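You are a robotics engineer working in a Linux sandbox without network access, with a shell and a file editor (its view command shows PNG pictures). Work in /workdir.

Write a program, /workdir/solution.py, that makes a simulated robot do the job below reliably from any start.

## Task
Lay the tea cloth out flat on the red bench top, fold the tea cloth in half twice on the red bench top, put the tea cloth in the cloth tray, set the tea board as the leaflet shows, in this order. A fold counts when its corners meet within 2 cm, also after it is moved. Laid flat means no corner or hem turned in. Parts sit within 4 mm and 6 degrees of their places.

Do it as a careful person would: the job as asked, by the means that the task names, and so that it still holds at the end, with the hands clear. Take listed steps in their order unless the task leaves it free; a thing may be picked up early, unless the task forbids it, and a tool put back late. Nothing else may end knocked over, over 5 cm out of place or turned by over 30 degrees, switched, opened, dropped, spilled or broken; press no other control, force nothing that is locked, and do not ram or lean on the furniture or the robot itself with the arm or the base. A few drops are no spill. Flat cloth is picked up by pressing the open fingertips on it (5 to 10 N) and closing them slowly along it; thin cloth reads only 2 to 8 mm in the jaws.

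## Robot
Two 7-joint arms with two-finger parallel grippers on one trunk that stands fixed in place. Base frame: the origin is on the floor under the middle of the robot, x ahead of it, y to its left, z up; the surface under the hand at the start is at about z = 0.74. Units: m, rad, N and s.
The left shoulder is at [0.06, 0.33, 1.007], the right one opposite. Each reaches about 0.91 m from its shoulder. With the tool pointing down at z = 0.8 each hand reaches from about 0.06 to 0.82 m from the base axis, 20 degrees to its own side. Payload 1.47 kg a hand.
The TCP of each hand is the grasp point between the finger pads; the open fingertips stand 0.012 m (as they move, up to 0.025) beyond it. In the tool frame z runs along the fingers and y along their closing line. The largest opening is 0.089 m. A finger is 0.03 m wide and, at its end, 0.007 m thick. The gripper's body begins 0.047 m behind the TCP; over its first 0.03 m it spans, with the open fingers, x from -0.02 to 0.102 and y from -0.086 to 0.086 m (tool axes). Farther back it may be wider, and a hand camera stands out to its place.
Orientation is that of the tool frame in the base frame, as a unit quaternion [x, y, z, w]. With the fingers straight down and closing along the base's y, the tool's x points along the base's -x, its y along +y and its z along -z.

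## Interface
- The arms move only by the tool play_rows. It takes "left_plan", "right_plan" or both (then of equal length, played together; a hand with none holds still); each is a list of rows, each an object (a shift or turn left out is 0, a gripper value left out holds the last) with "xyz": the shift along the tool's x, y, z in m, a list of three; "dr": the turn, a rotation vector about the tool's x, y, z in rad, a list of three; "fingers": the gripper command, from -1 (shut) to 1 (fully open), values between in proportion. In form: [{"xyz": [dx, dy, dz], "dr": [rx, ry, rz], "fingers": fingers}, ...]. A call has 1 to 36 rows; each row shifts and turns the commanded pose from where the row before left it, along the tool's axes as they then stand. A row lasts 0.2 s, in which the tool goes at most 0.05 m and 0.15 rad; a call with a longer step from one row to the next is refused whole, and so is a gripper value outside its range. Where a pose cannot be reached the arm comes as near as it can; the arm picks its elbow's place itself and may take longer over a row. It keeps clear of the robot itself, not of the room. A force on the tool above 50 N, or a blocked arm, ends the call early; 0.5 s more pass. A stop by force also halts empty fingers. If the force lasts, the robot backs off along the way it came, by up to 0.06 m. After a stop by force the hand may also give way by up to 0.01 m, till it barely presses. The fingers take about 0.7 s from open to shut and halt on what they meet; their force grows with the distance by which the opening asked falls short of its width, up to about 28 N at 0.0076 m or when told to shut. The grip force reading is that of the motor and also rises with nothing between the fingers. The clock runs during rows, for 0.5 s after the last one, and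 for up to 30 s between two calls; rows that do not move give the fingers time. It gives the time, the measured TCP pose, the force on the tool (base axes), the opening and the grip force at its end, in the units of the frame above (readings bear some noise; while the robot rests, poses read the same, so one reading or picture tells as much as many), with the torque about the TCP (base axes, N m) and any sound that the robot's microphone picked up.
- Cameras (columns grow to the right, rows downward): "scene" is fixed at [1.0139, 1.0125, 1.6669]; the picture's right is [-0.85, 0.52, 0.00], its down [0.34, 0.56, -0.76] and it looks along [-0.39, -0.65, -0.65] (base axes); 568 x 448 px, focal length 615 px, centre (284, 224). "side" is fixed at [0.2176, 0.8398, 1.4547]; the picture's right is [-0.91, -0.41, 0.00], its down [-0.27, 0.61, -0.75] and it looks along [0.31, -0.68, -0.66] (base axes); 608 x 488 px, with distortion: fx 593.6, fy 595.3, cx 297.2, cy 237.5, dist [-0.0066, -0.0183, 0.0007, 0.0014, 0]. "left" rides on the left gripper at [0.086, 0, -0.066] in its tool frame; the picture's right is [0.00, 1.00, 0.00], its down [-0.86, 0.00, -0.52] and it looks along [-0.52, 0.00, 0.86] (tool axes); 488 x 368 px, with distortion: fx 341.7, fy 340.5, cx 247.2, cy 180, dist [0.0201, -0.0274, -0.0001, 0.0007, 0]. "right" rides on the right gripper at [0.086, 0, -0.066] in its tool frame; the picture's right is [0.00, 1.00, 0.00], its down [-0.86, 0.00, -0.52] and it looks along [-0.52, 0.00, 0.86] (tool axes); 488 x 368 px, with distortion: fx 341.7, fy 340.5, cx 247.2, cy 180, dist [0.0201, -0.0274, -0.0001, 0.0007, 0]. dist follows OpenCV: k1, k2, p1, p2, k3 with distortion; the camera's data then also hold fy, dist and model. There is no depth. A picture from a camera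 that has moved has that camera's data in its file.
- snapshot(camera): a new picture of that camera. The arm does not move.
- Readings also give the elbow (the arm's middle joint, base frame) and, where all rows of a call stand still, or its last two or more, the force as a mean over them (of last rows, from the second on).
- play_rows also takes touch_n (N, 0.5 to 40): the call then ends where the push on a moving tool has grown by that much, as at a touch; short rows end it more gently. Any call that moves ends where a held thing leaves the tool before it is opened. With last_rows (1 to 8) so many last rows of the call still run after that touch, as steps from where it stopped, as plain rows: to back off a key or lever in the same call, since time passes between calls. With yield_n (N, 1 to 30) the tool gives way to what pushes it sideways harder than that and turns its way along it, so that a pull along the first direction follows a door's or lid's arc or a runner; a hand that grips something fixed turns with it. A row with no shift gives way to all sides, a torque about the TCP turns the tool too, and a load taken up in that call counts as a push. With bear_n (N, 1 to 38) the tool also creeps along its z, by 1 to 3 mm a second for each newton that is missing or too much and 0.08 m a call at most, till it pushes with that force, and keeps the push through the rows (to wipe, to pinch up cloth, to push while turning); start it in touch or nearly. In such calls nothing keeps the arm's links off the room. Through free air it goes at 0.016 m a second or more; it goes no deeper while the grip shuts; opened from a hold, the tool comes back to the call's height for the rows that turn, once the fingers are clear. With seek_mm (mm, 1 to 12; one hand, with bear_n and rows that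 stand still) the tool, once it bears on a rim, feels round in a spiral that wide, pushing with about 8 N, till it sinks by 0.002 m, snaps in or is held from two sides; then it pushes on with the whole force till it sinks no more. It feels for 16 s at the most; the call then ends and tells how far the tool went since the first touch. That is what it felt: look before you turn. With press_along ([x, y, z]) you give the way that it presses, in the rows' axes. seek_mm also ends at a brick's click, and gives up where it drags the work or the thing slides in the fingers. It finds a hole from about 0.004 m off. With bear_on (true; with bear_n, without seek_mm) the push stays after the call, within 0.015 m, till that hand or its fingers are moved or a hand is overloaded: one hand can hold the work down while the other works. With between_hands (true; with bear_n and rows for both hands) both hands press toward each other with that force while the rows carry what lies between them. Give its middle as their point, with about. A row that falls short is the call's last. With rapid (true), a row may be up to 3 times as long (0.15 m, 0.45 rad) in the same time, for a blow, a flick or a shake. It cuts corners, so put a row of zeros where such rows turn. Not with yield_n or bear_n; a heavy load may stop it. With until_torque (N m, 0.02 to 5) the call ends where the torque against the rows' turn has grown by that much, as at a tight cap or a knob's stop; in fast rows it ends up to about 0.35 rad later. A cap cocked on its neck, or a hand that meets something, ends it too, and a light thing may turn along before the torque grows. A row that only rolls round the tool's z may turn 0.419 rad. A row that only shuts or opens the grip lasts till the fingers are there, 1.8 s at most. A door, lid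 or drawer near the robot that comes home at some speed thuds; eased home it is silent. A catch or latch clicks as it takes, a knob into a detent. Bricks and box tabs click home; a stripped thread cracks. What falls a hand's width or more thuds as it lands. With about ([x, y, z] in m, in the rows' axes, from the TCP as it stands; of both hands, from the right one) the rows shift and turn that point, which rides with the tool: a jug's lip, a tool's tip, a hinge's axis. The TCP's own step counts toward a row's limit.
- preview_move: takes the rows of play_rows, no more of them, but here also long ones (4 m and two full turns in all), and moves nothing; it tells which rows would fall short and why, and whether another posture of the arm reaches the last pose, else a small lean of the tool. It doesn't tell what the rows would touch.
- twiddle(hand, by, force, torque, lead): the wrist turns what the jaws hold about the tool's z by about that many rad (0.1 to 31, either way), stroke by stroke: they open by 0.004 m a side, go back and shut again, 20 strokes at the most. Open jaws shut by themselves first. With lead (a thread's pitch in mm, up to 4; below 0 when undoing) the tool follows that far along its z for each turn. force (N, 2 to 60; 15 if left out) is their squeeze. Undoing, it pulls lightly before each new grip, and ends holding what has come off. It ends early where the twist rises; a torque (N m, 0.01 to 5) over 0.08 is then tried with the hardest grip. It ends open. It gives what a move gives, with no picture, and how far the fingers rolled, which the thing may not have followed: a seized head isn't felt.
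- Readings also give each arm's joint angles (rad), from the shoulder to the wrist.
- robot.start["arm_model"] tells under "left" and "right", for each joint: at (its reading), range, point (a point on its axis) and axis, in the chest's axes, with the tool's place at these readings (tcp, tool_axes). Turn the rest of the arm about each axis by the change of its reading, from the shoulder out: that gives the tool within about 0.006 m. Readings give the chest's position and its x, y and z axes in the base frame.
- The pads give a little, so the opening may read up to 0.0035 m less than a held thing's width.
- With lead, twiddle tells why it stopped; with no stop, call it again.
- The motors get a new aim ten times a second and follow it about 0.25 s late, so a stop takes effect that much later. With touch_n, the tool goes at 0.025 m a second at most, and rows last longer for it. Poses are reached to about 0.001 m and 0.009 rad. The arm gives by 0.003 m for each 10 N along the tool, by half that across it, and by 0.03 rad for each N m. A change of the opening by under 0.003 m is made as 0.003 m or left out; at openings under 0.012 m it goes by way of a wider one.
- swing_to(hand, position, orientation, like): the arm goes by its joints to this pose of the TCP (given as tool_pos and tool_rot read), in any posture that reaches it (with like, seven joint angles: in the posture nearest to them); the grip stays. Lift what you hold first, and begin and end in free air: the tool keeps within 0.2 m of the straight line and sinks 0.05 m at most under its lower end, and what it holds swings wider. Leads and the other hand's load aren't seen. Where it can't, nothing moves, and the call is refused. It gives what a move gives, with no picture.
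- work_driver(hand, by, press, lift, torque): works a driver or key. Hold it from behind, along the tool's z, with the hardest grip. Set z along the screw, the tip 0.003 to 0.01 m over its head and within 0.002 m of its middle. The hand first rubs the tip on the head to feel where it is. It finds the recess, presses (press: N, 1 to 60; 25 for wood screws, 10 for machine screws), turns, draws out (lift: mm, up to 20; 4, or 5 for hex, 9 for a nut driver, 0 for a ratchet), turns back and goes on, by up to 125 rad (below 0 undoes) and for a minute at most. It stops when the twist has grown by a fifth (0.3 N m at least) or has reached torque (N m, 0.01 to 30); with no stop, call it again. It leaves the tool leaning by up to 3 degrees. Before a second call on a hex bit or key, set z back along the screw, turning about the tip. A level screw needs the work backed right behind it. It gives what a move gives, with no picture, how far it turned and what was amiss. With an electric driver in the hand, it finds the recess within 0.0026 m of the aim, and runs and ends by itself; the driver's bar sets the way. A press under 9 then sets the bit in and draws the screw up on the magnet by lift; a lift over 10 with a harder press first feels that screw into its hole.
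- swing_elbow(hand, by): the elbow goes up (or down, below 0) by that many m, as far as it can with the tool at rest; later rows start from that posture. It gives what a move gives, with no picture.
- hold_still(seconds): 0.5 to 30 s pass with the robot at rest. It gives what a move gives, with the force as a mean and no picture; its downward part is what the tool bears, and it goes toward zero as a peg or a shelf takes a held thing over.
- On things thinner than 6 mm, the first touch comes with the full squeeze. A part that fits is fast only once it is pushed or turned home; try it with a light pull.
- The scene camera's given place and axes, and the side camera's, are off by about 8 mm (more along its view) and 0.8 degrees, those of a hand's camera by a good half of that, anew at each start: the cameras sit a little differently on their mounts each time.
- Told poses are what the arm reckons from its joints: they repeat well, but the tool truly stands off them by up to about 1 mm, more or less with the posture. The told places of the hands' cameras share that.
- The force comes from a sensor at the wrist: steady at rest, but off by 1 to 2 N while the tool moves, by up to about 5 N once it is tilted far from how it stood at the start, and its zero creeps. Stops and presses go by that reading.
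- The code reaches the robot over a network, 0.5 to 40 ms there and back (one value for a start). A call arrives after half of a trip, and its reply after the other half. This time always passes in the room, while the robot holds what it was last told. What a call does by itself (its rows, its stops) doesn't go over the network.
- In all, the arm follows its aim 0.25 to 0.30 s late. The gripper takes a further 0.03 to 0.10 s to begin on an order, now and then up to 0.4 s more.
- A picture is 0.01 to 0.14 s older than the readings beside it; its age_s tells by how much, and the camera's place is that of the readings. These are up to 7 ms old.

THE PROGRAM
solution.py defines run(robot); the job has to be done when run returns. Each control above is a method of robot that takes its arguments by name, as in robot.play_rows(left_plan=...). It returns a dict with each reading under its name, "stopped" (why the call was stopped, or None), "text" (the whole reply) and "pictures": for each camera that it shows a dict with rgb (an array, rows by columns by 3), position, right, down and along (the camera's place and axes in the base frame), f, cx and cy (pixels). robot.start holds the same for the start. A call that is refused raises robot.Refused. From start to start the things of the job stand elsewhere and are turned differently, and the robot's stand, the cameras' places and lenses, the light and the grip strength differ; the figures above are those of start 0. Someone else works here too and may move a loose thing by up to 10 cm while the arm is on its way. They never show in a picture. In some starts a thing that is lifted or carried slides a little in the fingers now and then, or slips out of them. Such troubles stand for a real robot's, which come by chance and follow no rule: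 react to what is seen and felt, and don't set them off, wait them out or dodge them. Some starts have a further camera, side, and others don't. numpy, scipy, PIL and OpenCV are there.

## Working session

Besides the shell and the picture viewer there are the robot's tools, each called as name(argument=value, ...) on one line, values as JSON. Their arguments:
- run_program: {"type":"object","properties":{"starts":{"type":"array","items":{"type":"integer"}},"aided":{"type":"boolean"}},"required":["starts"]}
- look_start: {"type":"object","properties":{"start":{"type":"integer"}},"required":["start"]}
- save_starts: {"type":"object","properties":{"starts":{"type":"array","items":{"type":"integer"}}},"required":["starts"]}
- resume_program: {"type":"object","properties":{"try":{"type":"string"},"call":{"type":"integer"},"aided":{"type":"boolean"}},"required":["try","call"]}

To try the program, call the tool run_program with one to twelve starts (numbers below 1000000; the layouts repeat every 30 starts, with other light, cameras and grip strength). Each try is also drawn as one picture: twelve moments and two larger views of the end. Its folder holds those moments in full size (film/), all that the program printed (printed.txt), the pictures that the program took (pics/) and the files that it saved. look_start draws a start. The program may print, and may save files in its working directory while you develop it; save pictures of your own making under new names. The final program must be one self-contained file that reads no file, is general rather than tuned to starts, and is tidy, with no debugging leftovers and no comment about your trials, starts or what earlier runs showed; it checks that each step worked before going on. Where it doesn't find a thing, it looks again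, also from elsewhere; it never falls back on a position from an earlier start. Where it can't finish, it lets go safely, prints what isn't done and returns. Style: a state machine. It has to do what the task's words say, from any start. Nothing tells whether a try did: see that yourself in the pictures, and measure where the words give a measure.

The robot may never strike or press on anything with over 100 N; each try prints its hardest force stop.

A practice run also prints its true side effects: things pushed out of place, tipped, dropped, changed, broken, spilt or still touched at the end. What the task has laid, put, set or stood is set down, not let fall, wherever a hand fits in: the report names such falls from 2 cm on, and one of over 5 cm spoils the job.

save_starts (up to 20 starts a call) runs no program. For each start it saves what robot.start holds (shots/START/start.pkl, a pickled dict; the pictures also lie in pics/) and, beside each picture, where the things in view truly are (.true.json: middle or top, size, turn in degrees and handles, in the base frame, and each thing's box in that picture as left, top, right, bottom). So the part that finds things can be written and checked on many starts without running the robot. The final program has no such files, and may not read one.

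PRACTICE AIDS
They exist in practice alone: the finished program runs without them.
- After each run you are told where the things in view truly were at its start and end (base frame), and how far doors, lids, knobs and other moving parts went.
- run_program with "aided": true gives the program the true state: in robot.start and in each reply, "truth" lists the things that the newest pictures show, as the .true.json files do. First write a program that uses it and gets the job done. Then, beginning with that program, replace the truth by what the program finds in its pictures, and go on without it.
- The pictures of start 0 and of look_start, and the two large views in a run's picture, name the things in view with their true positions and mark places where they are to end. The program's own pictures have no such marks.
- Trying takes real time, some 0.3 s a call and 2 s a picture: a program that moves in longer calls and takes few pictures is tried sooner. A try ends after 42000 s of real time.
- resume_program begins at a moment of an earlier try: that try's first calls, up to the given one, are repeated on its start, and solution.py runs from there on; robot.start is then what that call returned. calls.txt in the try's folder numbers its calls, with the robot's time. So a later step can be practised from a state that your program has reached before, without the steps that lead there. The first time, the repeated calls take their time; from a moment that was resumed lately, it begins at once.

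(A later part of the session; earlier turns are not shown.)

```bash
cd /workdir; cat dev/m_cloth.py | head -520
```

```text
CLOTH_SIDE = 0.295
SHUT_TIP = tip_length(0.003)
PLEAT = 0.055
HEM_INSET = 0.014


def tips_at(hand, xy, height, yaw, lean=(0, 0)):
    """The pose with the shut fingertips at a height over a place of the bench."""
    return pose_at(hand, above(xy, height), yaw, lean, beyond=SHUT_TIP)


def outline_of(mask, grid):
    """The edge of a region, anticlockwise, as points 2 mm apart."""
    found = cv2.findContours(mask.astype(np.uint8), cv2.RETR_EXTERNAL, cv2.CHAIN_APPROX_NONE)[0]
    edge = max(found, key=len)[:, 0, ::-1].astype(float)
    edge = grid.low + grid.cell * ndimage.gaussian_filter1d(edge, 1.5, axis=0, mode="wrap")
    edge = np.vstack([edge, edge[:1]])
    run = np.r_[0, np.cumsum(norm(np.diff(edge, axis=0)))]
    even = np.arange(0, run[-1], 0.002)
    edge = np.c_[np.interp(even, run, edge[:, 0]), np.interp(even, run, edge[:, 1])]
    return edge if cv2.contourArea(edge.astype(np.float32), True) > 0 else edge[::-1]


def fit_line(points):
    way = np.linalg.svd(points - points.mean(0), full_matrices=False)[2][0]
    return points.mean(0), way * np.sign(way @ (points[-1] - points[0]) + 1e-12)


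def crossing(first, second):
    (p, e), (q, f) = first, second
    return p + e * np.linalg.solve(np.c_[e, -f], q - p)[0]


Hem = namedtuple("Hem", "way length")
Corner = namedtuple("Corner", "at hems skew")


def corners_of(edge):
    """The corners of an outline, with the straight edges that leave them."""
    ahead, behind = np.roll(edge, -9, 0) - edge, np.roll(edge, 9, 0) - edge
    bend = np.arctan2(ahead[:, 0] * behind[:, 1] - ahead[:, 1] * behind[:, 0], (ahead * behind).sum(1)) % (2 * PI)
    corners = []
    for i in np.flatnonzero((bend == ndimage.minimum_filter1d(bend, 15, mode="wrap")) & (bend < 2.3)):
        lines, hems = [], []
        for way in (1, -1):
            points = edge[(i + way * np.arange(160)) % len(edge)]
            count = 10
            while count < 159:
                sag = (points[3:count + 1] - points[3]) @ across(unit(points[count + 1] - points[3]))
                if abs(sag).max() > 0.003 + 0.00005 * count:
                    break
                count += 1
            lines.append(fit_line(points[3:min(count, 36)]))
            hems.append(Hem(lines[-1][1], count * 0.002))
        angle = np.arccos(np.clip(hems[0].way @ hems[1].way, -1, 1))
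        if 0.5 < angle < 2.3:
            tip = crossing(*lines)
            corners.append(Corner(tip if norm(tip - edge[i]) < 0.008 else edge[i], hems, abs(angle - PI / 2)))
    return corners


def quad_of(edge):
    """The four corners that the straight sides of a roughly rectangular outline make."""
    box = cv2.boxPoints(cv2.minAreaRect((edge * 1000).astype(np.float32))) / 1000
    lines = []
    for p, q in zip(box, np.roll(box, -1, 0)):
        along, off = (edge - p) @ unit(q - p) / norm(q - p), abs((edge - p) @ across(unit(q - p)))
        points = edge[(along > 0.1) & (along < 0.9) & (off < 0.03)]
        lines.append(fit_line(points if len(points) >= 10 else np.array([p, q])))
    return np.array([crossing(lines[i - 1], lines[i]) for i in range(4)])


class Sight:
    """The cloth as it lies in a picture."""

    def __init__(self, view, grid, allowed, level):
        image, shown = view.plan(grid, BENCH_Z + level, view.tints())
        mask = shown & allowed & (image[..., 0] > 0.3) & (image[..., 1] > -0.17) & (image[..., 2] > -0.9)
        mask = ndimage.binary_opening(ndimage.binary_closing(mask, iterations=2))
        mask = largest(ndimage.binary_fill_holes(mask))
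        self.area = mask.sum() * grid.cell ** 2
        if self.area < 0.004:
            raise Trouble("the cloth is not in view")
        self.edge = outline_of(mask, grid)
        self.centre = grid.points()[mask].mean(0)
        depth = ndimage.distance_transform_edt(mask)
        self.core = grid.points()[depth > 0.8 * depth.max()]
        room = ndimage.distance_transform_edt(shown & allowed) * grid.cell
        self.corners = [c for c in corners_of(self.edge) if grid.sample(room, c.at) > 0.004]
        self.quad = quad_of(self.edge)
        self.sides = norm(self.quad - np.roll(self.quad, 1, 0))
        self.middles = (self.quad + np.roll(self.quad, 1, 0)) / 2
        self.tips, self.cuts = map(np.array, zip(*[self.corner_near(i) for i in range(4)]))

    def corner_near(self, i):
        """Where the hems at a corner of the quad meet, and how far short of that the cloth ends."""
        corner = self.quad[i]
        out = unit(unit(corner - self.quad[i - 1]) + unit(corner - self.quad[i - 3]))
        at = np.argmax(self.edge @ out)
        lines = [fit_line(self.edge[(at + way * np.arange(14, 34)) % len(self.edge)]) for way in (1, -1)]
        if abs(lines[0][1] @ lines[1][1]) > 0.6:
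            return self.edge[at], 0.05
        tip = crossing(*lines)
        return tip, (tip - self.edge[at]) @ out

    def dent(self):
        """How far the outline falls back from the quad, away from its corners."""
        inward = np.array([(self.edge - p) @ across(unit(q - p)) for p, q in zip(self.quad, np.roll(self.quad, -1, 0))])
        return abs(inward).min(0)[norm(self.edge[:, None] - self.quad).min(1) > 0.02].max()

    def open_share(self):
        return self.area / CLOTH_SIDE ** 2

    def is_flat(self):
        return self.open_share() > 0.975 and self.sides.min() > 0.288 and self.cuts.max() < 0.0095 and self.dent() < 0.007

    def is_stack(self):
        return 0.12 < self.sides.min() and self.sides.max() < 0.175 and self.dent() < 0.02

    def best_hem(self):
        """The two corners that most likely end a whole hem, or None."""
        best = (-np.inf, None)
        for i, p in enumerate(self.corners):
            for q in self.corners[:i]:
                length, way = norm(q.at - p.at), unit(q.at - p.at)
                if 0.24 < length < 0.315 and min(max(h.way @ way for h in p.hems), max(-h.way @ way for h in q.hems)) > 0.9:
                    score = sum(min(h.length, 0.15) for h in p.hems + q.hems) - 0.5 * (p.skew + q.skew) - 8 * max(0.288 - length, 0)
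                    best = max(best, (score, (p.at, q.at)), key=lambda option: option[0])
        return best[1]


def side_bearing(hand):
    """The way in which a hand faces the cloth that hangs from the other."""
    return -SIDE[hand] * (PI / 2 - 0.2)


def hanging_mask(view):
    """The cloth that hangs into a picture taken from the side."""
    image = view.tints()
    mask = (image[..., 0] > 0.25) & (image[..., 1] > -0.15) & (view.clear > 0)
    return ndimage.binary_opening(ndimage.binary_closing(mask, iterations=2))


def hung_at(pose, offsets):
    """Where points of a hanging cloth are, given from the fingertips and turning with the hand."""
    return pose[:3] + SHUT_TIP * rotation(pose)[:, 2] + offsets @ Rot.from_euler("z", pose[3]).as_matrix().T


def tip_from_views(views, clear):
    """The low point of a hanging cloth at which most pictures show a tip before the clear bench."""
    cells = np.mgrid[-0.14:0.14:0.004, -0.14:0.14:0.004, 0.012:0.13:0.004].reshape(3, -1).T
    offsets = cells - [0, 0, hung_at(views[-1][1], np.zeros(3))[2] - BENCH_Z]
    votes = np.zeros(len(cells))
    for view, pose in views:
        mask = hanging_mask(view)
        under = cv2.dilate(np.roll(mask, 1, 0).astype(np.uint8), np.ones((10, 21), np.uint8), anchor=(10, 9))
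        tips = np.argwhere(mask & (under == 0))[:, ::-1]
        tips = tips[clear(view.ground(tips, BENCH_Z))] if len(tips) else tips
        pixels = view.project(hung_at(pose, offsets))
        if len(tips):
            votes += np.exp(-spatial.KDTree(tips).query(pixels, distance_upper_bound=30)[0] ** 2 / 200)
        votes -= np.minimum(lookup(ndimage.distance_transform_edt(~mask & (view.clear > 0)), pixels) / 20, 1) ** 2
    best = np.argmax(np.where(votes > 1.3, votes - 20 * cells[:, 2], -np.inf))
    dbg(log, "votes", votes[best], cells[best])
    return offsets[best] if votes[best] > 1.3 else None


def lay_track(length, drag):
    """How far a hand still has to go, and its height, as it lays down what hangs from it."""
    arc = [(1.0, 1.0, 1.0), (0.66, 0.79, 0.5), (0.24, 0.39, 0.3), (0.06, 0.16, 0.2)]
    return ([(length + drag + 0.025, length + 0.025)]
            + [(length * far + drag * share, length * high) for far, high, share in arc] + [(0, 0.01)])


class Cloth:
    """Looks at the cloth, pinches it and lets it go."""

    def __init__(self, arms, bench):
        self.arms, self.bench = arms, bench
        self.inward = {}

    def look(self, hand, at, distance=0.5, level=0.002, within=None):
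        grid = Grid(at - 0.3, at + 0.3, 0.0015)
        self.arms.move({hand: view_pose(above(at - [0.06 * distance, 0], 0), distance, PI, hand=hand)}, width=OPEN)
        view = self.arms.view(hand)
        sight = Sight(view, grid, within.distance(grid.points()) < 0.04 if within else self.bench.open_cells(grid), level)
        dbg(show_sight, self, view, sight, grid)
        return sight

    def retire(self, hands):
        self.arms.move({hand: [self.arms.pose(hand) + [0, 0, 0.08, 0, 0, 0], self.arms.rest[hand]] for hand in hands})

    def holds(self, hand):
        return 0.0006 < self.arms.width(hand) < 0.012

    def let_go(self):
        """Lays down whatever hangs from the hands, and takes them away."""
        arms, zone = self.arms, self.bench.zone
        holders = [hand for hand in HANDS if self.holds(hand) and arms.tip(hand)[2] > BENCH_Z + 0.04]
        for hand in HANDS:
            if hand not in holders and norm(arms.pose(hand)[:3] - arms.rest[hand][:3]) > 0.03:
                arms.grip([hand], np.clip(arms.width(hand) + 0.02, 0.05, OPEN))
                arms.move({hand: arms.pose(hand) + [0, 0, 0.06, 0, 0, 0]}, step=0.02, rapid=False)
                arms.move({hand: arms.rest[hand]}, rapid=False)
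        if holders:
            arms.move({hand: [tips_at(hand, zone + [far, SIDE[hand] * 0.1], high, arms.pose(hand)[3])
                              for far, high in ((0.05, 0.3), (0.02, 0.15), (-0.1, 0.03))] for hand in holders}, step=0.03, rapid=False)
            arms.grip(holders, 0.05)
            arms.shift(holders, [0, 0, 0.05], step=0.02, rapid=False)
            self.retire(holders)

    def grip_yaw(self, hand, place, way, turn=None):
        """The yaw for jaws that close along a way; with a turn, they are to lay out the cloth afterwards."""
        ends = [] if turn is None else [self.bench.zone + [x, SIDE[hand] * 0.15] for x in (-0.15, 0.15)]
        changes = np.array([0] + [turn + easy_yaw(hand, place) - easy_yaw(hand, end) for end in ends])

        def cost(yaw):
            strain = abs(twist(hand, place, yaw) + changes).max()
            facing = heading(yaw + (turn or 0))
            return max(strain, 2.2) + 10 * max(strain - 2.8, 0) + max(facing[1] * SIDE[hand], 0) + 0.05 * facing[0]
        return min((angle_of(way) + PI / 2, angle_of(way) - PI / 2), key=cost)

    def pinch(self, grips, width, lead=1.0, lift=0.025):
        """Gathers a pleat. Each hand's grip is the place of its outer finger, the way to its inner
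        finger and its yaw; with a lead of 1 the inner finger stays put, with 0 both move alike."""
        arms = self.arms
        ways = {}
        for hand, (place, inward, yaw) in grips.items():
            middle = place + inward * (width / 2 + 0.0035)
            ways[hand] = [pose_at(hand, above(middle, z), yaw, beyond=tip_length(width)) for z in (0.12, 0.035)]
        arms.move(ways, width=width)
        for hand in grips:
            arms.shift([hand], [0, 0, BENCH_Z - 0.008 - arms.tip(hand)[2]], step=0.005, touch_n=3)
        self.inward.update({hand: rotation(arms.pose(hand)).T @ np.r_[grips[hand][1], 0] for hand in grips})
        self.slide_jaws(grips, np.r_[np.arange(width, 0.0125, -0.006), 0], lead, 9)
        arms.shift(grips, [0, 0, lift], step=0.0125)
        dbg(st, arms, "held", grips)
        if not all(self.holds(hand) for hand in grips):
            raise Trouble("the pinch holds no cloth")

    def slide_jaws(self, hands, widths, lead, force):
        plans = {hand: [{}, {}] + [{"fingers": finger_command(new), "xyz": (self.inward[hand] * lead * (old - new) / 2).tolist()}
                                   for old, new in zip(widths, widths[1:])] + [{}] for hand in hands}
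        self.arms.play(plans, bear_n=force)

    def unpinch(self, hands, width=PLEAT, lead=1.0, floor=0.002):
        """Presses the pleats down and draws them out again."""
        arms = self.arms
        arms.move({hand: arms.pose(hand) + [0, 0, BENCH_Z + floor - arms.tip(hand)[2], 0, 0, 0] for hand in hands}, step=0.01)
        self.slide_jaws(hands, np.r_[0.003, np.arange(0.012, width + 0.008, 0.006)], lead, 6)
        arms.shift(hands, [0, 0, 0.04], step=0.02, rapid=False)

    def slip_off(self, hand, width, *then):
        """Opens a hand a little and draws it back along its fingers."""
        arms = self.arms
        arms.grip([hand], width)
        pose = arms.pose(hand)
        arms.move({hand: [pose - np.r_[0.033 * rotation(pose)[:, 2], 0, 0, 0], *then]}, step=0.02)


class Spreader(Cloth):
    """Gets the cloth to lie flat."""

    def take_up(self, sight, turn):
        """Takes the cloth by the top of a heap, or else by a pleat, and lifts it. Returns the hand."""
        arms = self.arms
        place = sight.core[np.argmax(sight.core @ heading(turn))]
        hand = "left" if reach("left", place) < max(reach("right", place), 0.62) else "right"
        arms.move({OTHER[hand]: arms.rest[OTHER[hand]]})
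        if sight.open_share() < 0.6:
            arms.move({hand: [tips_at(hand, place, z, PI) for z in (0.13, 0.075)]}, width=0.04)
            arms.move({hand: tips_at(hand, place, 0.02, PI)}, step=0.005, touch_n=2)
            arms.grip([hand], 0)
            dbg(st, arms, "ridge", [hand])
        if not self.holds(hand):
            self.pinch({hand: (place - [0, 0.03], heading(PI / 2), PI)}, 0.06, 0)
        arms.move({hand: tips_at(hand, place, 0.38, PI)}, step=0.03)
        return hand

    def set_heap(self, hand, place):
        self.arms.move({hand: [tips_at(hand, place, z, PI) for z in (0.38, 0.04)]}, step=0.03)
        self.arms.grip([hand], 0.05)
        self.arms.shift([hand], [0, 0, 0.05], step=0.02, rapid=False)
        self.retire([hand])

    def hang(self, holder, height, turn=0.0):
        """The pose in which a hand lets the cloth hang over the work place."""
        return tips_at(holder, self.bench.zone, height, easy_yaw(holder, self.bench.zone) + SIDE[holder] * turn)

    def hanging_tip(self, holder, height):
        """Turns the hanging cloth before the other hand's camera. Returns its lowest tip."""
        arms, viewer, zone = self.arms, OTHER[holder], self.bench.zone
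        post = view_pose(above(zone, 0.1), 0.36, side_bearing(viewer), -0.55)
        plane = np.mgrid[-0.12:0.12:0.004, 0.004:0.1:0.004]
        plane = above(zone, 0) + plane[0, ..., None] * np.r_[across(heading(post[3])), 0] + plane[1, ..., None] * [0, 0, 1]
        for _ in range(5):
            arms.move({holder: self.hang(holder, height, 2.0), viewer: post})
            view = arms.view(viewer, 0.8)
            cloth = lookup(hanging_mask(view), view.project(plane))
            lowest = plane[cloth][:, 2].min() - BENCH_Z if cloth.sum() > 20 else 0.145
            height = float(np.clip(height + 0.055 - lowest, 0.16, 0.47))
            if 0.006 < lowest < 0.1:
                break
        views = []
        for turn in np.linspace(2.0, -1.0, 6):
            arms.move({holder: self.hang(holder, height, turn)})
            views.append((arms.view(viewer, 0.6), arms.pose(holder)))
        tip = tip_from_views(views, lambda points: abs(points[:, :2] - zone).max(1) < 0.22)
        dbg(check_tip, self, views, tip)
        if tip is None:
            raise Trouble("no tip of the hanging cloth shows")
        return tip

    def take_tip(self, holder, tip):
        """The free hand takes a hanging tip from the side, and the holder lets go. Returns who holds."""
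        arms, taker = self.arms, OTHER[holder]
        length = -tip[2]
        way = heading(side_bearing(taker))
        ahead = np.r_[way, 0]
        pose = min((self.hang(holder, length + 0.13, turn) for turn in np.linspace(-1.0, 2.2, 17)),
                   key=lambda pose: hung_at(pose, tip) @ ahead + 0.005 * heading(pose[3])[1] * SIDE[holder])
        aim = hung_at(pose, tip) + [0, 0, 0.012]

        def sideways(point):
            return pose_at(taker, point, angle_of(way), way * (PI / 2 - 0.3), beyond=0.008)

        arms.move({holder: pose, taker: sideways(aim - 0.15 * ahead + [0, 0, 0.04])})
        arms.move({taker: sideways(aim - 0.06 * ahead)}, width=0.075)
        arms.move({taker: sideways(aim)}, step=0.02)
        arms.grip([taker], 0)
        dbg(st, arms, "air")
        if not self.holds(taker):
            arms.shift([taker], -0.15 * ahead + [0, 0, 0.04], width=OPEN)
            return holder
        span = max(0.75 * length, 0.1)
        arms.move({hand: tips_at(hand, self.bench.zone + [0, SIDE[hand] * span / 2], 0.4, -SIDE[hand] * PI / 2, [0, -SIDE[hand] * 0.45])
                   for hand in HANDS}, step=0.03)
        arms.grip([holder], OPEN)
        arms.shift([holder], [0, SIDE[holder] * 0.15, 0.03])
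        return taker

    def look_past(self, holder):
        """Looks at the cloth with the free hand, and returns the corners that show."""
        corners = self.look(OTHER[holder], self.bench.zone - [0, SIDE[holder] * 0.03]).corners
        if not corners:
            raise Trouble("no corner of the cloth shows")
        return corners

    def lay_kite(self, holder, length):
        """Lays down what hangs from one hand, so that its lowest corner trails flat. Returns that corner."""
        bench, side = self.bench, SIDE[holder]
        end = np.array([max(bench.zone[0] - 0.2, bench.near + 0.01), bench.zone[1] + side * 0.15])
        while reach(holder, end) < 0.27:
            end[0] += 0.005
        depth = min(bench.far - 0.04, bench.zone[0] + 0.2) - end[0]
        trail = heading(-side * max(np.arccos(min(depth / (length + 0.07), 1)), 0.5))
        poses = [tips_at(holder, end + trail * far, high, -side * PI / 2) for far, high in lay_track(length, 0.045)]
        self.arms.move({holder: poses[0], OTHER[holder]: self.arms.rest[OTHER[holder]]})
        self.arms.move({holder: poses[1:]}, step=0.03)
        return max(self.look_past(holder), key=lambda corner: corner.at @ trail)

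    def pinch_hem(self, hand, corner, hem, width, skip=0.0):
        """Pinches along a hem while the other hand holds the cloth."""
        way, other = corner.hems[hem].way, corner.hems[1 - hem].way
        place = corner.at + way * (0.008 + skip) + HEM_INSET * unit(other - way * (other @ way))
        turn = wrap(PI / 2 - angle_of(SIDE[hand] * (place + way * width - self.arms.tip(OTHER[hand])[:2])))
        self.pinch({hand: (place, way, self.grip_yaw(hand, place, way, turn))}, width)

    def open_kite(self, holder, length):
        """From a hold on one corner, lays the cloth out by a second one. Returns whether that one showed."""
        hand = OTHER[holder]
        corner = self.lay_kite(holder, length)
        hem = int(corner.hems[1].length > corner.hems[0].length)
        self.pinch_hem(hand, corner, hem, 0.07, np.clip(corner.hems[hem].length - 0.085, 0, 0.05))
        self.lay_pair(1, 0.255, 0.42, holder)
        self.unpinch([hand])
        self.retire([hand])
        corner = max(self.look_past(holder), key=lambda corner: corner.at[0])
        hem = int(np.argmax([hem.way @ unit(self.arms.tip(holder)[:2] - corner.at) for hem in corner.hems]))
        if corner.hems[hem].length < 0.07 or corner.hems[1 - hem].length < 0.06 or corner.skew > 0.3:
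            self.arms.move({holder: tips_at(holder, self.bench.zone, 0.43, -SIDE[holder] * PI / 2), hand: self.arms.rest[hand]})
            return False
        self.pinch_hem(hand, corner, hem, PLEAT)
        self.lay_pair(-1, 0.29, 0.32, holder, SIDE[holder] * 0.04)
        self.arms.grip([holder], 0.05)
        self.retire([holder])
        self.unpinch([hand])
        self.retire([hand])
        return True

    def stretch(self, most):
        arms = self.arms
        apart = arms.tip("left") - arms.tip("right")
        arms.move({hand: arms.pose(hand) + np.r_[SIDE[hand] * unit(apart) * (most - norm(apart)) / 2, 0, 0, 0] for hand in HANDS},
                  step=0.005, touch_n=1.5)
        dbg(log, "stretch", norm(apart), norm(arms.tip("left") - arms.tip("right")))
        return norm(arms.tip("left") - arms.tip("right"))

    def lay_pair(self, trail, length, most, fixed=None, aside=0.0):
        """Lifts what both hands hold, squares it to the robot and lays it down, trailing to +x or -x."""
        arms, zone = self.arms, self.bench.zone
        apart = (arms.tip("left") - arms.tip("right"))[:2]
        middle = (arms.tip("left") + arms.tip("right"))[:2] / 2
        turn = wrap(PI / 2 - angle_of(apart))
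        yaws = {hand: arms.pose(hand)[3] for hand in HANDS}
        turns = {hand: 0 if hand == fixed else turn for hand in HANDS}

        def both(centre, high, span, done, lean):
            line = heading(angle_of(apart) + done * turn)
            return {hand: tips_at(hand, centre + SIDE[hand] * line * span / 2, high, yaws[hand] + done * turns[hand],
                                  -SIDE[hand] * lean * line) for hand in HANDS}

        def follow(stages, step):
            arms.move({hand: [stage[hand] for stage in stages] for hand in HANDS}, step=step)

        def crowding(end):
            places = [end + [0, SIDE[hand] * (most - 0.04 + 0.1 * (hand != fixed)) / 2] for hand in HANDS]
            return max(0.025 - self.bench.surroundings(places)[0].min(), 0)

        x = max(zone[0] - trail * (CLOTH_SIDE / 2 - HEM_INSET), 0.28)
        end = min((np.array([x, zone[1] + aside + shift]) for shift in (0, 0.02, -0.02, 0.04, -0.04, 0.06, -0.06)), key=crowding)
        room = self.bench.far - 0.03 - end[0] if trail > 0 else end[0] - 0.2
        track = lay_track(length, np.clip(room - length - 0.025, 0.01, 0.05))
        start, top = end + [trail * track[0][0], 0], track[0][1] + 0.02
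        span = min(norm(apart) - 0.005, 0.29)
        lifted = middle + 0.6 * (zone - middle)
        follow([both(middle, 0.08, span, 0, 0.1), both(lifted, top, span, 0, 0.2)]
               + [both(lifted + done * (start - lifted), top, span, done, 0.2) for done in (0.25, 0.5, 0.75, 1)], 0.035)
        span = self.stretch(most) - 0.004
        follow([both(end + [trail * far, 0], high, span, 1, 0.2 * min(high / 0.1, 1)) for far, high in track[:-1]]
               + [both(end, 0.028, span, 1, 0), both(end, 0.006, span - 0.03, 1, 0)], 0.03)

    def lay_anew(self, ends, body):
        """Takes the cloth by both ends of a hem and lays it out again."""
        options = []
        for left, right in (ends, ends[::-1]):
            line = unit(left - right)
            turn = wrap(PI / 2 - angle_of(line))
            side = np.sign(across(line) @ (body - left))
            grips = {}
            for hand, corner in (("left", left), ("right", right)):
                place = corner + side * HEM_INSET * across(line) - SIDE[hand] * 0.008 * line
                grips[hand] = (place, -SIDE[hand] * line, self.grip_yaw(hand, place, line, turn))
            strain = sum(max(reach(hand, grips[hand][0]) - 0.66, 0) for hand in HANDS)
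            options.append((abs(turn) + 10 * strain, grips, -side))
        _, grips, trail = min(options, key=lambda option: option[0])
        self.pinch(grips, PLEAT)
        self.lay_pair(trail, 0.285, norm(self.arms.tip("left") - self.arms.tip("right")) + 0.03)
        self.unpinch(HANDS)
        self.retire(HANDS)

    def pull_apart(self, first, second, by):
        """Presses on two places of the cloth and draws them apart."""
        arms = self.arms
        places = dict(zip(HANDS, (first, second) if first[1] > second[1] else (second, first)))
        line = unit(places["left"] - places["right"])
        yaws = {hand: self.grip_yaw(hand, places[hand], across(line)) for hand in HANDS}
        arms.move({hand: [tips_at(hand, places[hand], z, yaws[hand]) for z in (0.1, 0.025)] for hand in HANDS}, width=0.016)
        for hand in HANDS:
            arms.shift([hand], [0, 0, -0.033], step=0.005, touch_n=2)
        count = int(by / 0.008) + 1
        arms.play({hand: [{}] + [{"xyz": (rotation(arms.pose(hand)).T @ np.r_[SIDE[hand] * line * by / 2 / count, 0]).tolist()}] * count
                   for hand in HANDS}, bear_n=4)
        arms.move({hand: [arms.pose(hand) + [0, 0, z, 0, 0, 0] for z in (0.02, 0.1)] for hand in HANDS}, step=0.03)

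    def smooth(self, sight):
        """Draws out both diagonals, pressing on the flap of a corner that is turned in."""
        insets = np.where(sight.cuts > 0.0095, 1.5 * sight.cuts + 0.004, 0.035)
        for i in (0, 1):
            first, second = sight.tips[i], sight.tips[i + 2]
            line = unit(second - first)
            slack = 0.43 - norm(second - first) + 2 * np.maximum(sight.cuts[i::2] - 0.005, 0).sum()
            self.pull_apart(first + insets[i] * line, second - insets[i + 2] * line, np.clip(slack, 0.012, 0.09))
            self.retire(HANDS)


class Folder(Cloth):
    """Folds the flat cloth and puts it away."""

    def fold_first(self, sight):
        """Lifts the middle line at both hems and lays the halves down together, keeping hold of it.
        Returns where the loose corners should lie."""
        arms = self.arms
        ends = {hand: sight.middles[np.argmax(SIDE[hand] * sight.middles[:, 1])] for hand in HANDS}
        line = unit(ends["left"] - ends["right"])
        ends = {hand: ends[hand] - SIDE[hand] * 0.012 * line for hand in HANDS}
        way, todo = across(line), HANDS
        for aside in (0, 0.003, -0.003):
            self.pinch({hand: (ends[hand] + way * (aside - 0.0235), way, angle_of(-SIDE[hand] * line)) for hand in todo}, 0.04, 0, 0.01)
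            todo = [hand for hand in todo if arms.width(hand) > 0.005]
            if not todo:
                break
            self.unpinch(todo, 0.04, 0)
        else:
            raise Trouble("the middle line does not come up cleanly")
        half = np.array([0, norm(ends["left"] - ends["right"]) / 2])
        track = lay_track(0.137, 0.03)
        ways = {}
        for hand in HANDS:
            lay = [tips_at(hand, self.bench.fold + SIDE[hand] * half - [far, 0], max(high, 0.02), -SIDE[hand] * PI / 2,
                           [-0.8 * (1 - (high - 0.01) / track[0][1]), 0]) for far, high in track]
            ways[hand] = [tips_at(hand, arms.tip(hand), 0.19, arms.pose(hand)[3]), lay[0] + [0, 0, 0.03, 0, 0, 0], *lay]
        arms.move({hand: way[:3] for hand, way in ways.items()}, step=0.03)
        arms.wait(0.5)
        arms.move({hand: way[3:] for hand, way in ways.items()}, step=0.02)
        return self.bench.fold + np.array([[-0.129, -CLOTH_SIDE / 2], [-0.129, CLOTH_SIDE / 2]])

    def loose_corners(self, expected):
        """The loose corners at the right and the left end of the once-folded cloth."""
        corners = self.look("left", expected.mean(0) + [0.04, 0], 0.42).corners
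        found = np.array([min([corner.at for corner in corners] + [place + 1], key=lambda at: norm(at - place)) for place in expected])
        dbg(log, "loose", found, "off", (found - expected) * 1000)
        if norm(found - expected).max() > 0.04:
            raise Trouble("the first fold is not clean")
        return found

    def fold_second(self, corners):
        """The left hand raises the fold, so that the right can take the short side by its faces and turn it over."""
        arms, chord = self.arms, 0.074
        self.slip_off("left", 0.016, tips_at("left", arms.tip("left") + [0.02, 0, 0], 0.12, -PI / 2))
```

```bash
cd /workdir; sed -n 520,600p dev/m_cloth.py; cat dev/m_job.py; cat dev/x_dbg.py; cat dev/e30.py
```

```text
        self.slip_off("left", 0.016, tips_at("left", arms.tip("left") + [0.02, 0, 0], 0.12, -PI / 2))
        corners = self.loose_corners(corners)
        along = unit(corners[1] - corners[0])
        back = -across(along)

        def at(a, b):
            return corners[0] + a * along + b * back

        def ridge(a, b, high, lean=0.4):
            return tips_at("left", at(a, b), high, angle_of(-along), -0.5 * along - lean * back)

        def side(a, high):
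            return pose_at("right", above(at(a, 0.084), high), angle_of(-back) + 0.55, 0.8 * along, tip_length(0.04))

        arms.move({"left": ridge(0.117, 0.135, 0.14)}, width=0.045)
        arms.move({"right": tips_at("right", at(0.024, 0.107), 0.06, angle_of(along), -0.5 * back), "left": ridge(0.117, 0.135, 0.1)}, step=0.02)
        arms.move({"left": ridge(0.085, 0.11, 0.025)}, step=0.015)
        arms.grip(["left"], 0)
        dbg(st, arms, "ridge", ["left"])
        if not self.holds("left"):
            raise Trouble("the fold was missed")
        self.slip_off("right", 0.016, tips_at("right", at(-0.05, 0.13), 0.13, angle_of(along) + 0.3, 0.3 * along - 0.2 * back), side(-0.05, 0.1))
        arms.move({"left": ridge(0.091, 0.0975, 0.05)}, step=0.015)
        for low in (0.025, 0.02, 0.03):
            arms.move({"right": side(-0.04, 0.04)}, width=0.04)
            dbg(side_shot, arms, "right", "raised")
            arms.move({"right": [side(-0.02, low), side(0.017, low)]}, step=0.01)
            arms.grip(["right"], 0)
            dbg(st, arms, "side", ["right"])
            if arms.width("right") > 0.0019:
                break
            arms.grip(["right"], 0.04)
            arms.move({"right": side(-0.02, low)}, step=0.01, rapid=False)
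        else:
            raise Trouble("the short side was not taken whole")
        arms.move({"right": tips_at("right", at(0.017, chord), 0.024, angle_of(-back), 0.7 * along), "left": ridge(0.077, 0.122, 0.018, 0.6)}, step=0.01)
        self.slip_off("left", 0.02, ridge(0.177, 0.14, 0.15, 0))
        corners = self.loose_corners(corners)
        along = unit(corners[1] - corners[0])
        back = -across(along)
        chord, length = (arms.tip("right")[:2] - corners[0]) @ back, norm(corners[1] - corners[0])
        dbg(log, "chord", chord, "depth", (arms.tip("right")[:2] - corners[0]) @ along, "length", length)
        arms.move({"left": arms.rest["left"]})
        way = [tips_at("right", at(a, chord), high, angle_of(-back), lean * along) for a, high, lean in (
            (0.046, 0.05, 0.3), (0.106, 0.05, -0.24), (length - 0.088, 0.04, -0.4), (length - 0.028, 0.024, -0.4), (length - 0.008, 0.018, -0.4))]
        arms.move({"right": way}, step=0.02)
        self.slip_off("right", 0.02, tips_at("right", at(length + 0.012, chord), 0.1, angle_of(-back)))
        self.retire(["right"])
        return at(0.75 * length, chord)

    def stow(self, sight):
        """Gathers the folded cloth from its closed side and draws it into the tray, with its hems trailing."""
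        arms, tray, width = self.arms, self.bench.tray, 0.068
        centre, far = sight.quad.mean(0), sight.middles[np.argmax(sight.middles[:, 0])]
        way = unit(sight.middles[np.argmin(sight.middles[:, 0])] - far)
        place = far + 0.008 * way - 0.01 * across(way)

        def effort(option):
            yaw, turn = option
            trail = turned(way, turn)
            distances, heights = self.bench.surroundings(tray.centre + 0.15 * trail)
            first = twist("left", centre, yaw)
            last = first + turn + easy_yaw("left", centre) - easy_yaw("left", tray.centre)
            return (0.3 * abs(turn) + 0.1 * heading(yaw)[1] + 10 * max(abs(first) - 2.4, abs(last) - 2.4, 0)
                    + 10 * abs(tips_at("left", tray.centre + 0.04 * unit(tray.centre - SHOULDER["left"][:2]), 0, yaw)[4:] @ trail)
                    + 50 * max(0.09 - distances[heights > 0.04].min(), 0) + 5 * max(reach("left", tray.centre + 0.15 * trail) - 0.72, 0)
                    + 20 * max(0.08 - self.bench.inset(tray.centre + 0.15 * trail), 0))

        yaw, turn = min(((angle_of(way) + side * PI / 2, wrap(tray.yaw + k * PI / 2 - angle_of(way))) for side in (-1, 1) for k in range(4)), key=effort)
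        self.pinch({"left": (place, way, yaw)}, width, 1, 0.02)
        goal, trail = tray.centre + turned(place + (width - 0.001) * way - centre, turn), turned(way, turn)
        lean = tips_at("left", goal - 0.04 * trail, 0, yaw + turn)[4:]
        dbg(log, "stow yaw %.2f turn %.2f" % (yaw, turn), "lean", lean, "trail", trail)
        track = ((0.15, 0.16), (0.14, 0.085), (0.085, 0.083), (0.06, 0.062), (0.03, 0.043), (-0.006, 0.033), (0, 0.015), (0, 0.012))
        arms.move({"left": [tips_at("left", arms.tip("left"), 0.16, yaw)]
                   + [tips_at("left", goal + far * trail, high, yaw + turn, lean) for far, high in track]}, step=0.025)
        dbg(scene_spread, arms, "over tray")
        self.unpinch(["left"], width, 1, 0.009)
class Job:
    """The state machine. Each state is a method that returns the name of the next one."""

    STEPS = ("lay the cloth flat", "fold the cloth twice", "put the cloth in the tray", "set the tea board")
    STATES = {  # how often a state may be entered, and the state that follows if it goes wrong
        "wake": (3, "wake"), "clear": (24, "survey"), "survey": (14, "survey"), "shift_heap": (3, "survey"),
        "judge": (24, "survey"), "take_up": (6, "judge"), "hang": (24, "judge"), "open_kite": (10, "judge"),
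        "lay_anew": (8, "judge"), "smooth": (10, "judge"), "fold": (5, "judge"), "stow": (5, "survey"),
        "set_board": (30, "survey")}

    def __init__(self, robot):
        self.arms = Arms(robot)
        self.bench = Bench(self.arms)
        self.parts = Parts(self.arms, self.bench)
        self.spreader = Spreader(self.arms, self.bench)
        self.folder = Folder(self.arms, self.bench)
        self.done, self.tries = 0, {}
        self.cloth_at = self.sight = self.holder = self.length = None
        self.since_lift = {}

    def work(self):
        state = "wake"
        state = dbg(restore, self, state)
        while state:
            dbg(enter, self, state)
            most, fallback = self.STATES[state]
            self.tries[state] = self.tries.get(state, 0) + 1
            if self.tries[state] > most:
                break
            try:
                state = getattr(self, state)()
            except (Trouble, self.arms.robot.Refused) as trouble:
                print("%s: %s" % (state, trouble))
                dbg(log, "TROUBLE", trouble, self.arms.pose("left")[:3], self.arms.pose("right")[:3])
                self.let_go()
                state = fallback
        self.let_go()
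        if self.done < len(self.STEPS):
            print("Not done: " + ", ".join(self.STEPS[self.done:]))

    def let_go(self):
        """Frees both hands and takes them to their places of rest."""
        for _ in range(3):
            try:
                if self.bench.zone is not None:
                    self.spreader.let_go()
                for hand in HANDS:
                    self.arms.straighten(hand)
                return
            except (Trouble, self.arms.robot.Refused) as trouble:
                dbg(log, "TROUBLE in let_go", trouble)
                print("letting go: %s" % trouble)

    def wake(self):
        for hand in HANDS:
            self.arms.swing(hand, HOME[hand])
        self.bench.survey()
        self.bench.calibrate()
        self.bench.choose_zone()
        dbg(log, "zone", self.bench.zone, "near", self.bench.near, "far", self.bench.far, "parts", len(self.bench.loose))
        return "clear"

    def survey(self):
        self.bench.survey()
        return "set_board" if self.done >= 3 else "clear"

    def clear(self):
        """Moves one part out of the way of the cloth."""
        bench = self.bench

        def cost(places):
            return (norm(places - part.at) + 0.4 * (reach("left", places) > 0.68) + 9 * (bench.tray.distance(places) < 0.1)
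                    + np.where(bench.out_of_way(places) > 0.012, 0, np.inf))

        blocking = sorted((part for part in bench.loose if bench.out_of_way(part.at) < 0), key=lambda part: -bench.out_of_way(part.at))
        for part in blocking:
            if self.parts.move_aside(part, cost):
                return "clear"
        for hand in HANDS:
            self.parts.retire(hand)
        self.cloth_at = MAP.points()[bench.heap()].mean(0)
        bench.clutter &= ~bench.heap()
        hidden = len(bench.loose) < len(SEATS) and "take_up" not in self.tries and "shift_heap" not in self.tries
        return "shift_heap" if blocking or hidden else "judge"

    def shift_heap(self):
        """Takes the cloth off parts that it hides or hems in."""
        bench, sight = self.bench, self.spreader.look("left", self.cloth_at, 0.45)
        places = bench.zone + np.mgrid[-0.1:0.11:0.02, -0.2:0.21:0.02].reshape(2, -1).T
        others = np.array([part.at for part in bench.loose] + [sight.centre])
        room = np.min([norm(places[:, None] - others).min(1), bench.inset(places) + 0.04]
                      + [box.distance(places) + 0.04 for box in (bench.board, bench.tray, bench.leaflet)], axis=0)
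        self.spreader.set_heap(self.spreader.take_up(sight, 0), places[np.argmax(room)])
        return "survey"

    def judge(self):
        """Looks how the cloth lies, and picks the means to get it flat."""
        sight = self.sight = self.spreader.look("left", self.cloth_at, 0.53)
        self.arms.move({"left": self.arms.rest["left"]})
        self.cloth_at, used = sight.centre, self.since_lift
        if self.done == 2 and sight.is_stack():
            return "stow"
        self.done = int(sight.is_flat())
        if self.done:
            return "fold"
        if sight.open_share() > 0.8 and sight.cuts.max() < 0.03 and used.get("smooth", 0) < 2:
            return "smooth"
        return "lay_anew" if sight.best_hem() and used.get("lay_anew", 0) < 3 else "take_up"

    def take_up(self):
        self.since_lift, self.length = {}, 0.0
        self.holder = self.spreader.take_up(self.sight, 2.4 * self.tries["take_up"])
        self.cloth_at = self.bench.zone
        return "hang"

    def hang(self):
        """Passes the cloth from hand to hand by its lowest tip, till it hangs from a corner."""
        tip = self.spreader.hanging_tip(self.holder, 0.43 if self.length else 0.35)
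        self.length = -tip[2]
        if self.length > 0.315:
            return "open_kite"
        self.holder = self.spreader.take_tip(self.holder, tip)
        return "hang"

    def open_kite(self):
        return "judge" if self.spreader.open_kite(self.holder, self.length) else "open_kite"

    def lay_anew(self):
        self.since_lift = {"lay_anew": self.since_lift.get("lay_anew", 0) + 1}
        self.spreader.lay_anew(self.sight.best_hem(), self.sight.centre)
        self.cloth_at = self.bench.zone
        return "judge"

    def smooth(self):
        self.since_lift["smooth"] = self.since_lift.get("smooth", 0) + 1
        self.spreader.smooth(self.sight)
        return "judge"

    def fold(self):
        self.since_lift = {}
        self.cloth_at = self.folder.fold_second(self.folder.fold_first(self.sight))
        if not self.folder.look("left", self.cloth_at, 0.35, 0.008).is_stack():
            raise Trouble("the folds are not clean")
        self.done = 2
        return "stow"

    def stow(self):
        self.bench.find_tray()
        self.folder.stow(self.folder.look("left", self.cloth_at, 0.35, 0.008))
        sight = self.folder.look("left", self.bench.tray.centre, 0.35, 0.013, self.bench.tray)
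        self.arms.move({"left": self.arms.rest["left"]})
        self.done = 3
        return "survey"

    def set_board(self):
        return None
NAME = {'tasting cup': 'cup', 'brewing pot': 'pot', 'tea strainer': 'strainer', 'pot lid': 'lid', 'leaf caddy': 'caddy'}
def dbg(f, *args): return f(*args)
def save_o(im):
    save_o.n += 1; cv2.imwrite('o%02d.png' % save_o.n, im)
save_o.n = 0
def cl(a):
    t = truth(a.shot, 'tea cloth')
    if t: log('   cloth', np.array(t[0]['own_corners']).tolist(), 'open', t[0]['lies_open'], 'top', t[0]['top_z'])
    return np.array(t[0]['own_corners']) if t else None
def st(a, tag, hs=HANDS):
    l = a.last
    log('  ', tag, *[f"| {h[0]} {a.tip(h)} w{l[h+'_width']}" for h in hs], (l['stopped'] or '')[:20])
def scene(a):
    a.shot = a.robot.snapshot(camera='scene'); return cl(a)
def true_part(a, kind, at):
    T = [t for t in a.shot.get('truth', []) if NAME.get(t['name']) == kind.name]
    return min(T, key=lambda t: norm(np.array(t['centre'][:2]) - at)) if T else None
def part_error(a, part, tag, fresh=False):
    if fresh: save_o(a.view('left' if a.pose('left')[2] < 1 else 'right').rgb[..., ::-1])
    t = true_part(a, part.kind, part.at)
    if not fresh and (not t or norm(part.at - t['centre'][:2]) < 0.002): return
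    log(' ', part.kind.name, part.at, tag, t and (np.round(1000 * (part.at - t['centre'][:2]), 1), t['tilt'], t['foot_top_z']), 't', a.last['time'])
def held_error(a, part, at):
    v = a.view('left'); t = true_part(a, part.kind, at); save_o(v.rgb[..., ::-1])
    pickle.dump((v.__dict__, part.kind.name, at, a.pose('left'), a.shot.get('truth')), open('held%02d.pkl' % save_o.n, 'wb'))
    log('   held', t and (np.round(1000 * (t['centre'][:2] - at), 1), t['tilt'], t['foot_top_z']), 'q', np.round(a.last['left_joint angles'], 1))
def show_sight(self, v, s, G):
    a = self.arms; t = truth(a.shot, 'tea cloth'); C = np.array(t[0]['own_corners']) if t else None
    pickle.dump((v.__dict__, G.low, t), open('sight%02d.pkl' % (save_o.n + 1), 'wb'))
    im = v.plan(G, BENCH_Z + 0.002)[0][::-1, ::-1, ::-1].copy()
    def px(p): return tuple(np.round(np.array(G.shape) - 1 - (p[:2] - G.low) / G.cell).astype(int)[::-1].tolist())
    for k in s.corners:
        for e, l in k.hems: cv2.line(im, px(k.at), px(k.at + e * l), (0, 255, 0) if k.skew < 0.22 else (255, 128, 0), 1)
    if C is not None:
        for k, q in enumerate(C): cv2.circle(im, px(q), 4, (0, 255, 255), 1); cv2.putText(im, str(k), px(q + 0.005), 0, 0.5, (0, 255, 255), 1)
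        t = truth(a.shot, 'tea cloth')[0]
        cv2.putText(im, 'open %.2f top %.3f A %.2f' % (t['lies_open'], t['top_z'], s.area / .295 ** 2), (5, 390), 0, 0.6, (0, 255, 255), 1)
    mm = lambda x: np.round(1000 * np.asarray(x)).astype(int)
    save_o(im); log('  o%d' % save_o.n, 'sides', mm(s.sides), 'area %.3f' % (s.area / .295 ** 2), 'cuts', mm(s.cuts), 'dent', mm(s.dent()), 'true', C is not None and (t['lies_open'], mm(norm(C - np.roll(C, 1, 0))), mm(norm(C[:2] - C[2:]))))
    if C is not None and norm(C - C[0]).max() < 0.08: spread(a, '     ')
def check_tip(self, views, tip):
    a = self.arms; t = truth(a.shot, 'tea cloth'); C = np.array(t[0]['own_corners']) if t else None
    check_tip.n += 1
    pickle.dump(([(v.__dict__, p) for v, p in views], tip, C, self.bench.zone), open('tip%d.pkl' % check_tip.n, 'wb'))
    if C is None or tip is None: return tip
    p = views[-1][1]; C = (C - hung_at(p, np.zeros(3))) @ Rot.from_euler('z', p[3]).as_matrix(); c = C[np.argmin(norm(C - tip))]; log('tip', tip, 'err', tip - c, 'depths', np.sort(-C[:, 2]))
    return tip
check_tip.n = 0
def variant():
    f = '/workdir/dev/variant.txt'; n = int(open(f).read())
    if 'runs' in os.getcwd(): open(f, 'w').write(str(n + 1))
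    log('variant', n); return n
def spread(a, tag=''):
    t = truth(a.shot, 'tea cloth')
    if not t: return log(tag, 'not seen')
    C = np.array(t[0]['own_corners']); D = C[:, None] - C[None]
    log(tag, 'max2d %.0f max3d %.0f' % (1000 * norm(D[..., :2]).max(), 1000 * norm(D).max()), np.round(1000 * (C - [*C.mean(0)[:2], .74])).astype(int).tolist(), 'top', t[0]['top_z'])
def side_shot(a, h, tag=''):
    v = a.view(h); spread(a, tag); save_o(cv2.resize(v.rgb[:300, 60:428, ::-1], (400, 326)))
def top_shot(a, h, p, tag='', d=0.3):
    a.move({h: view_pose(above(p, 0), d, PI, hand=h)}, width=OPEN); v = a.view(h); spread(a, tag)
    G = Grid(np.asarray(p) - 0.13, np.asarray(p) + 0.13, 0.0008); im = v.plan(G, BENCH_Z + 0.005)[0][::-1, ::-1, ::-1].copy()
    for t in truth(a.shot, 'tea cloth'):
        for k, q in enumerate(np.array(t['own_corners'])):
            q = v.ground(v.project(q), BENCH_Z + 0.005); px = tuple(np.round(np.array(G.shape) - 1 - (q[:2] - G.low) / G.cell).astype(int)[::-1].tolist())
            cv2.circle(im, px, 2, (0, 255, 255), -1); cv2.putText(im, str(k), (px[0] + 3, px[1] - 3), 0, 0.4, (0, 255, 255), 1)
    save_o(im); return v
def scene_spread(a, tag):
    a.shot = a.robot.snapshot(camera='scene'); spread(a, tag)
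class Counted:
    """Counts the calls, so that the log names resume points."""
    def __init__(self, robot): self.robot, self.start, self.Refused, self.n = robot, robot.start, robot.Refused, 0
    def __getattr__(self, name):
        def call(**k):
            self.n += 1
            return getattr(self.robot, name)(**k)
        return call
def flat_state(x):
    if isinstance(x, Part): return ('Part', x.kind.name, x.at, x.base)
    if isinstance(x, Box): return ('Box',) + tuple(x)
    if isinstance(x, list): return [flat_state(y) for y in x]
    return x
def full_state(x):
    if isinstance(x, list): return [full_state(y) for y in x]
    if isinstance(x, tuple) and x[0] == 'Part': return Part([k for k in KINDS if k.name == x[1]][0], *x[2:])
    if isinstance(x, tuple) and x[0] == 'Box': return Box(*x[1:])
    return x
def enter(job, state):
    import time
    a = job.arms; log('>', state, 'call', a.robot.n, 't', a.last['time'], 'wall', int(time.time() - enter.t0))
    keep = {k: v for k, v in job.__dict__.items() if isinstance(v, (str, int, float, np.ndarray, dict))}
    pickle.dump((state, a.robot.n, a.mounts, a.rest, {k: flat_state(v) for k, v in job.bench.__dict__.items() if k != 'arms'}, keep), open('state%.1f.pkl' % a.last['time'], 'wb'))
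    if state in STOP_AT: raise SystemExit
import time, glob
enter.t0 = time.time()
def restore(job, state):
    t = job.arms.last['time']
    if t < 1: return state
    F = sorted(glob.glob('/workdir/runs/*_start%d/state*.pkl' % START), key=lambda f: (round(abs(float(f.split('state')[-1][:-4]) - t), 1), f))
    state, job.arms.robot.n, job.arms.mounts, job.arms.rest, B, keep = pickle.load(open(F[0], 'rb')); log('restored', F[0], t)
    job.bench.__dict__.update({k: full_state(v) for k, v in B.items()}); job.__dict__.update(keep); job.tries = {}
    return RESUME.get(state, state)
def run(robot):
    try: Job(Counted(robot)).work()
    except SystemExit: pass
    except Exception:
        import traceback; log(traceback.format_exc()[-900:])
STOP_AT, RESUME = ('set_board',), {}
```

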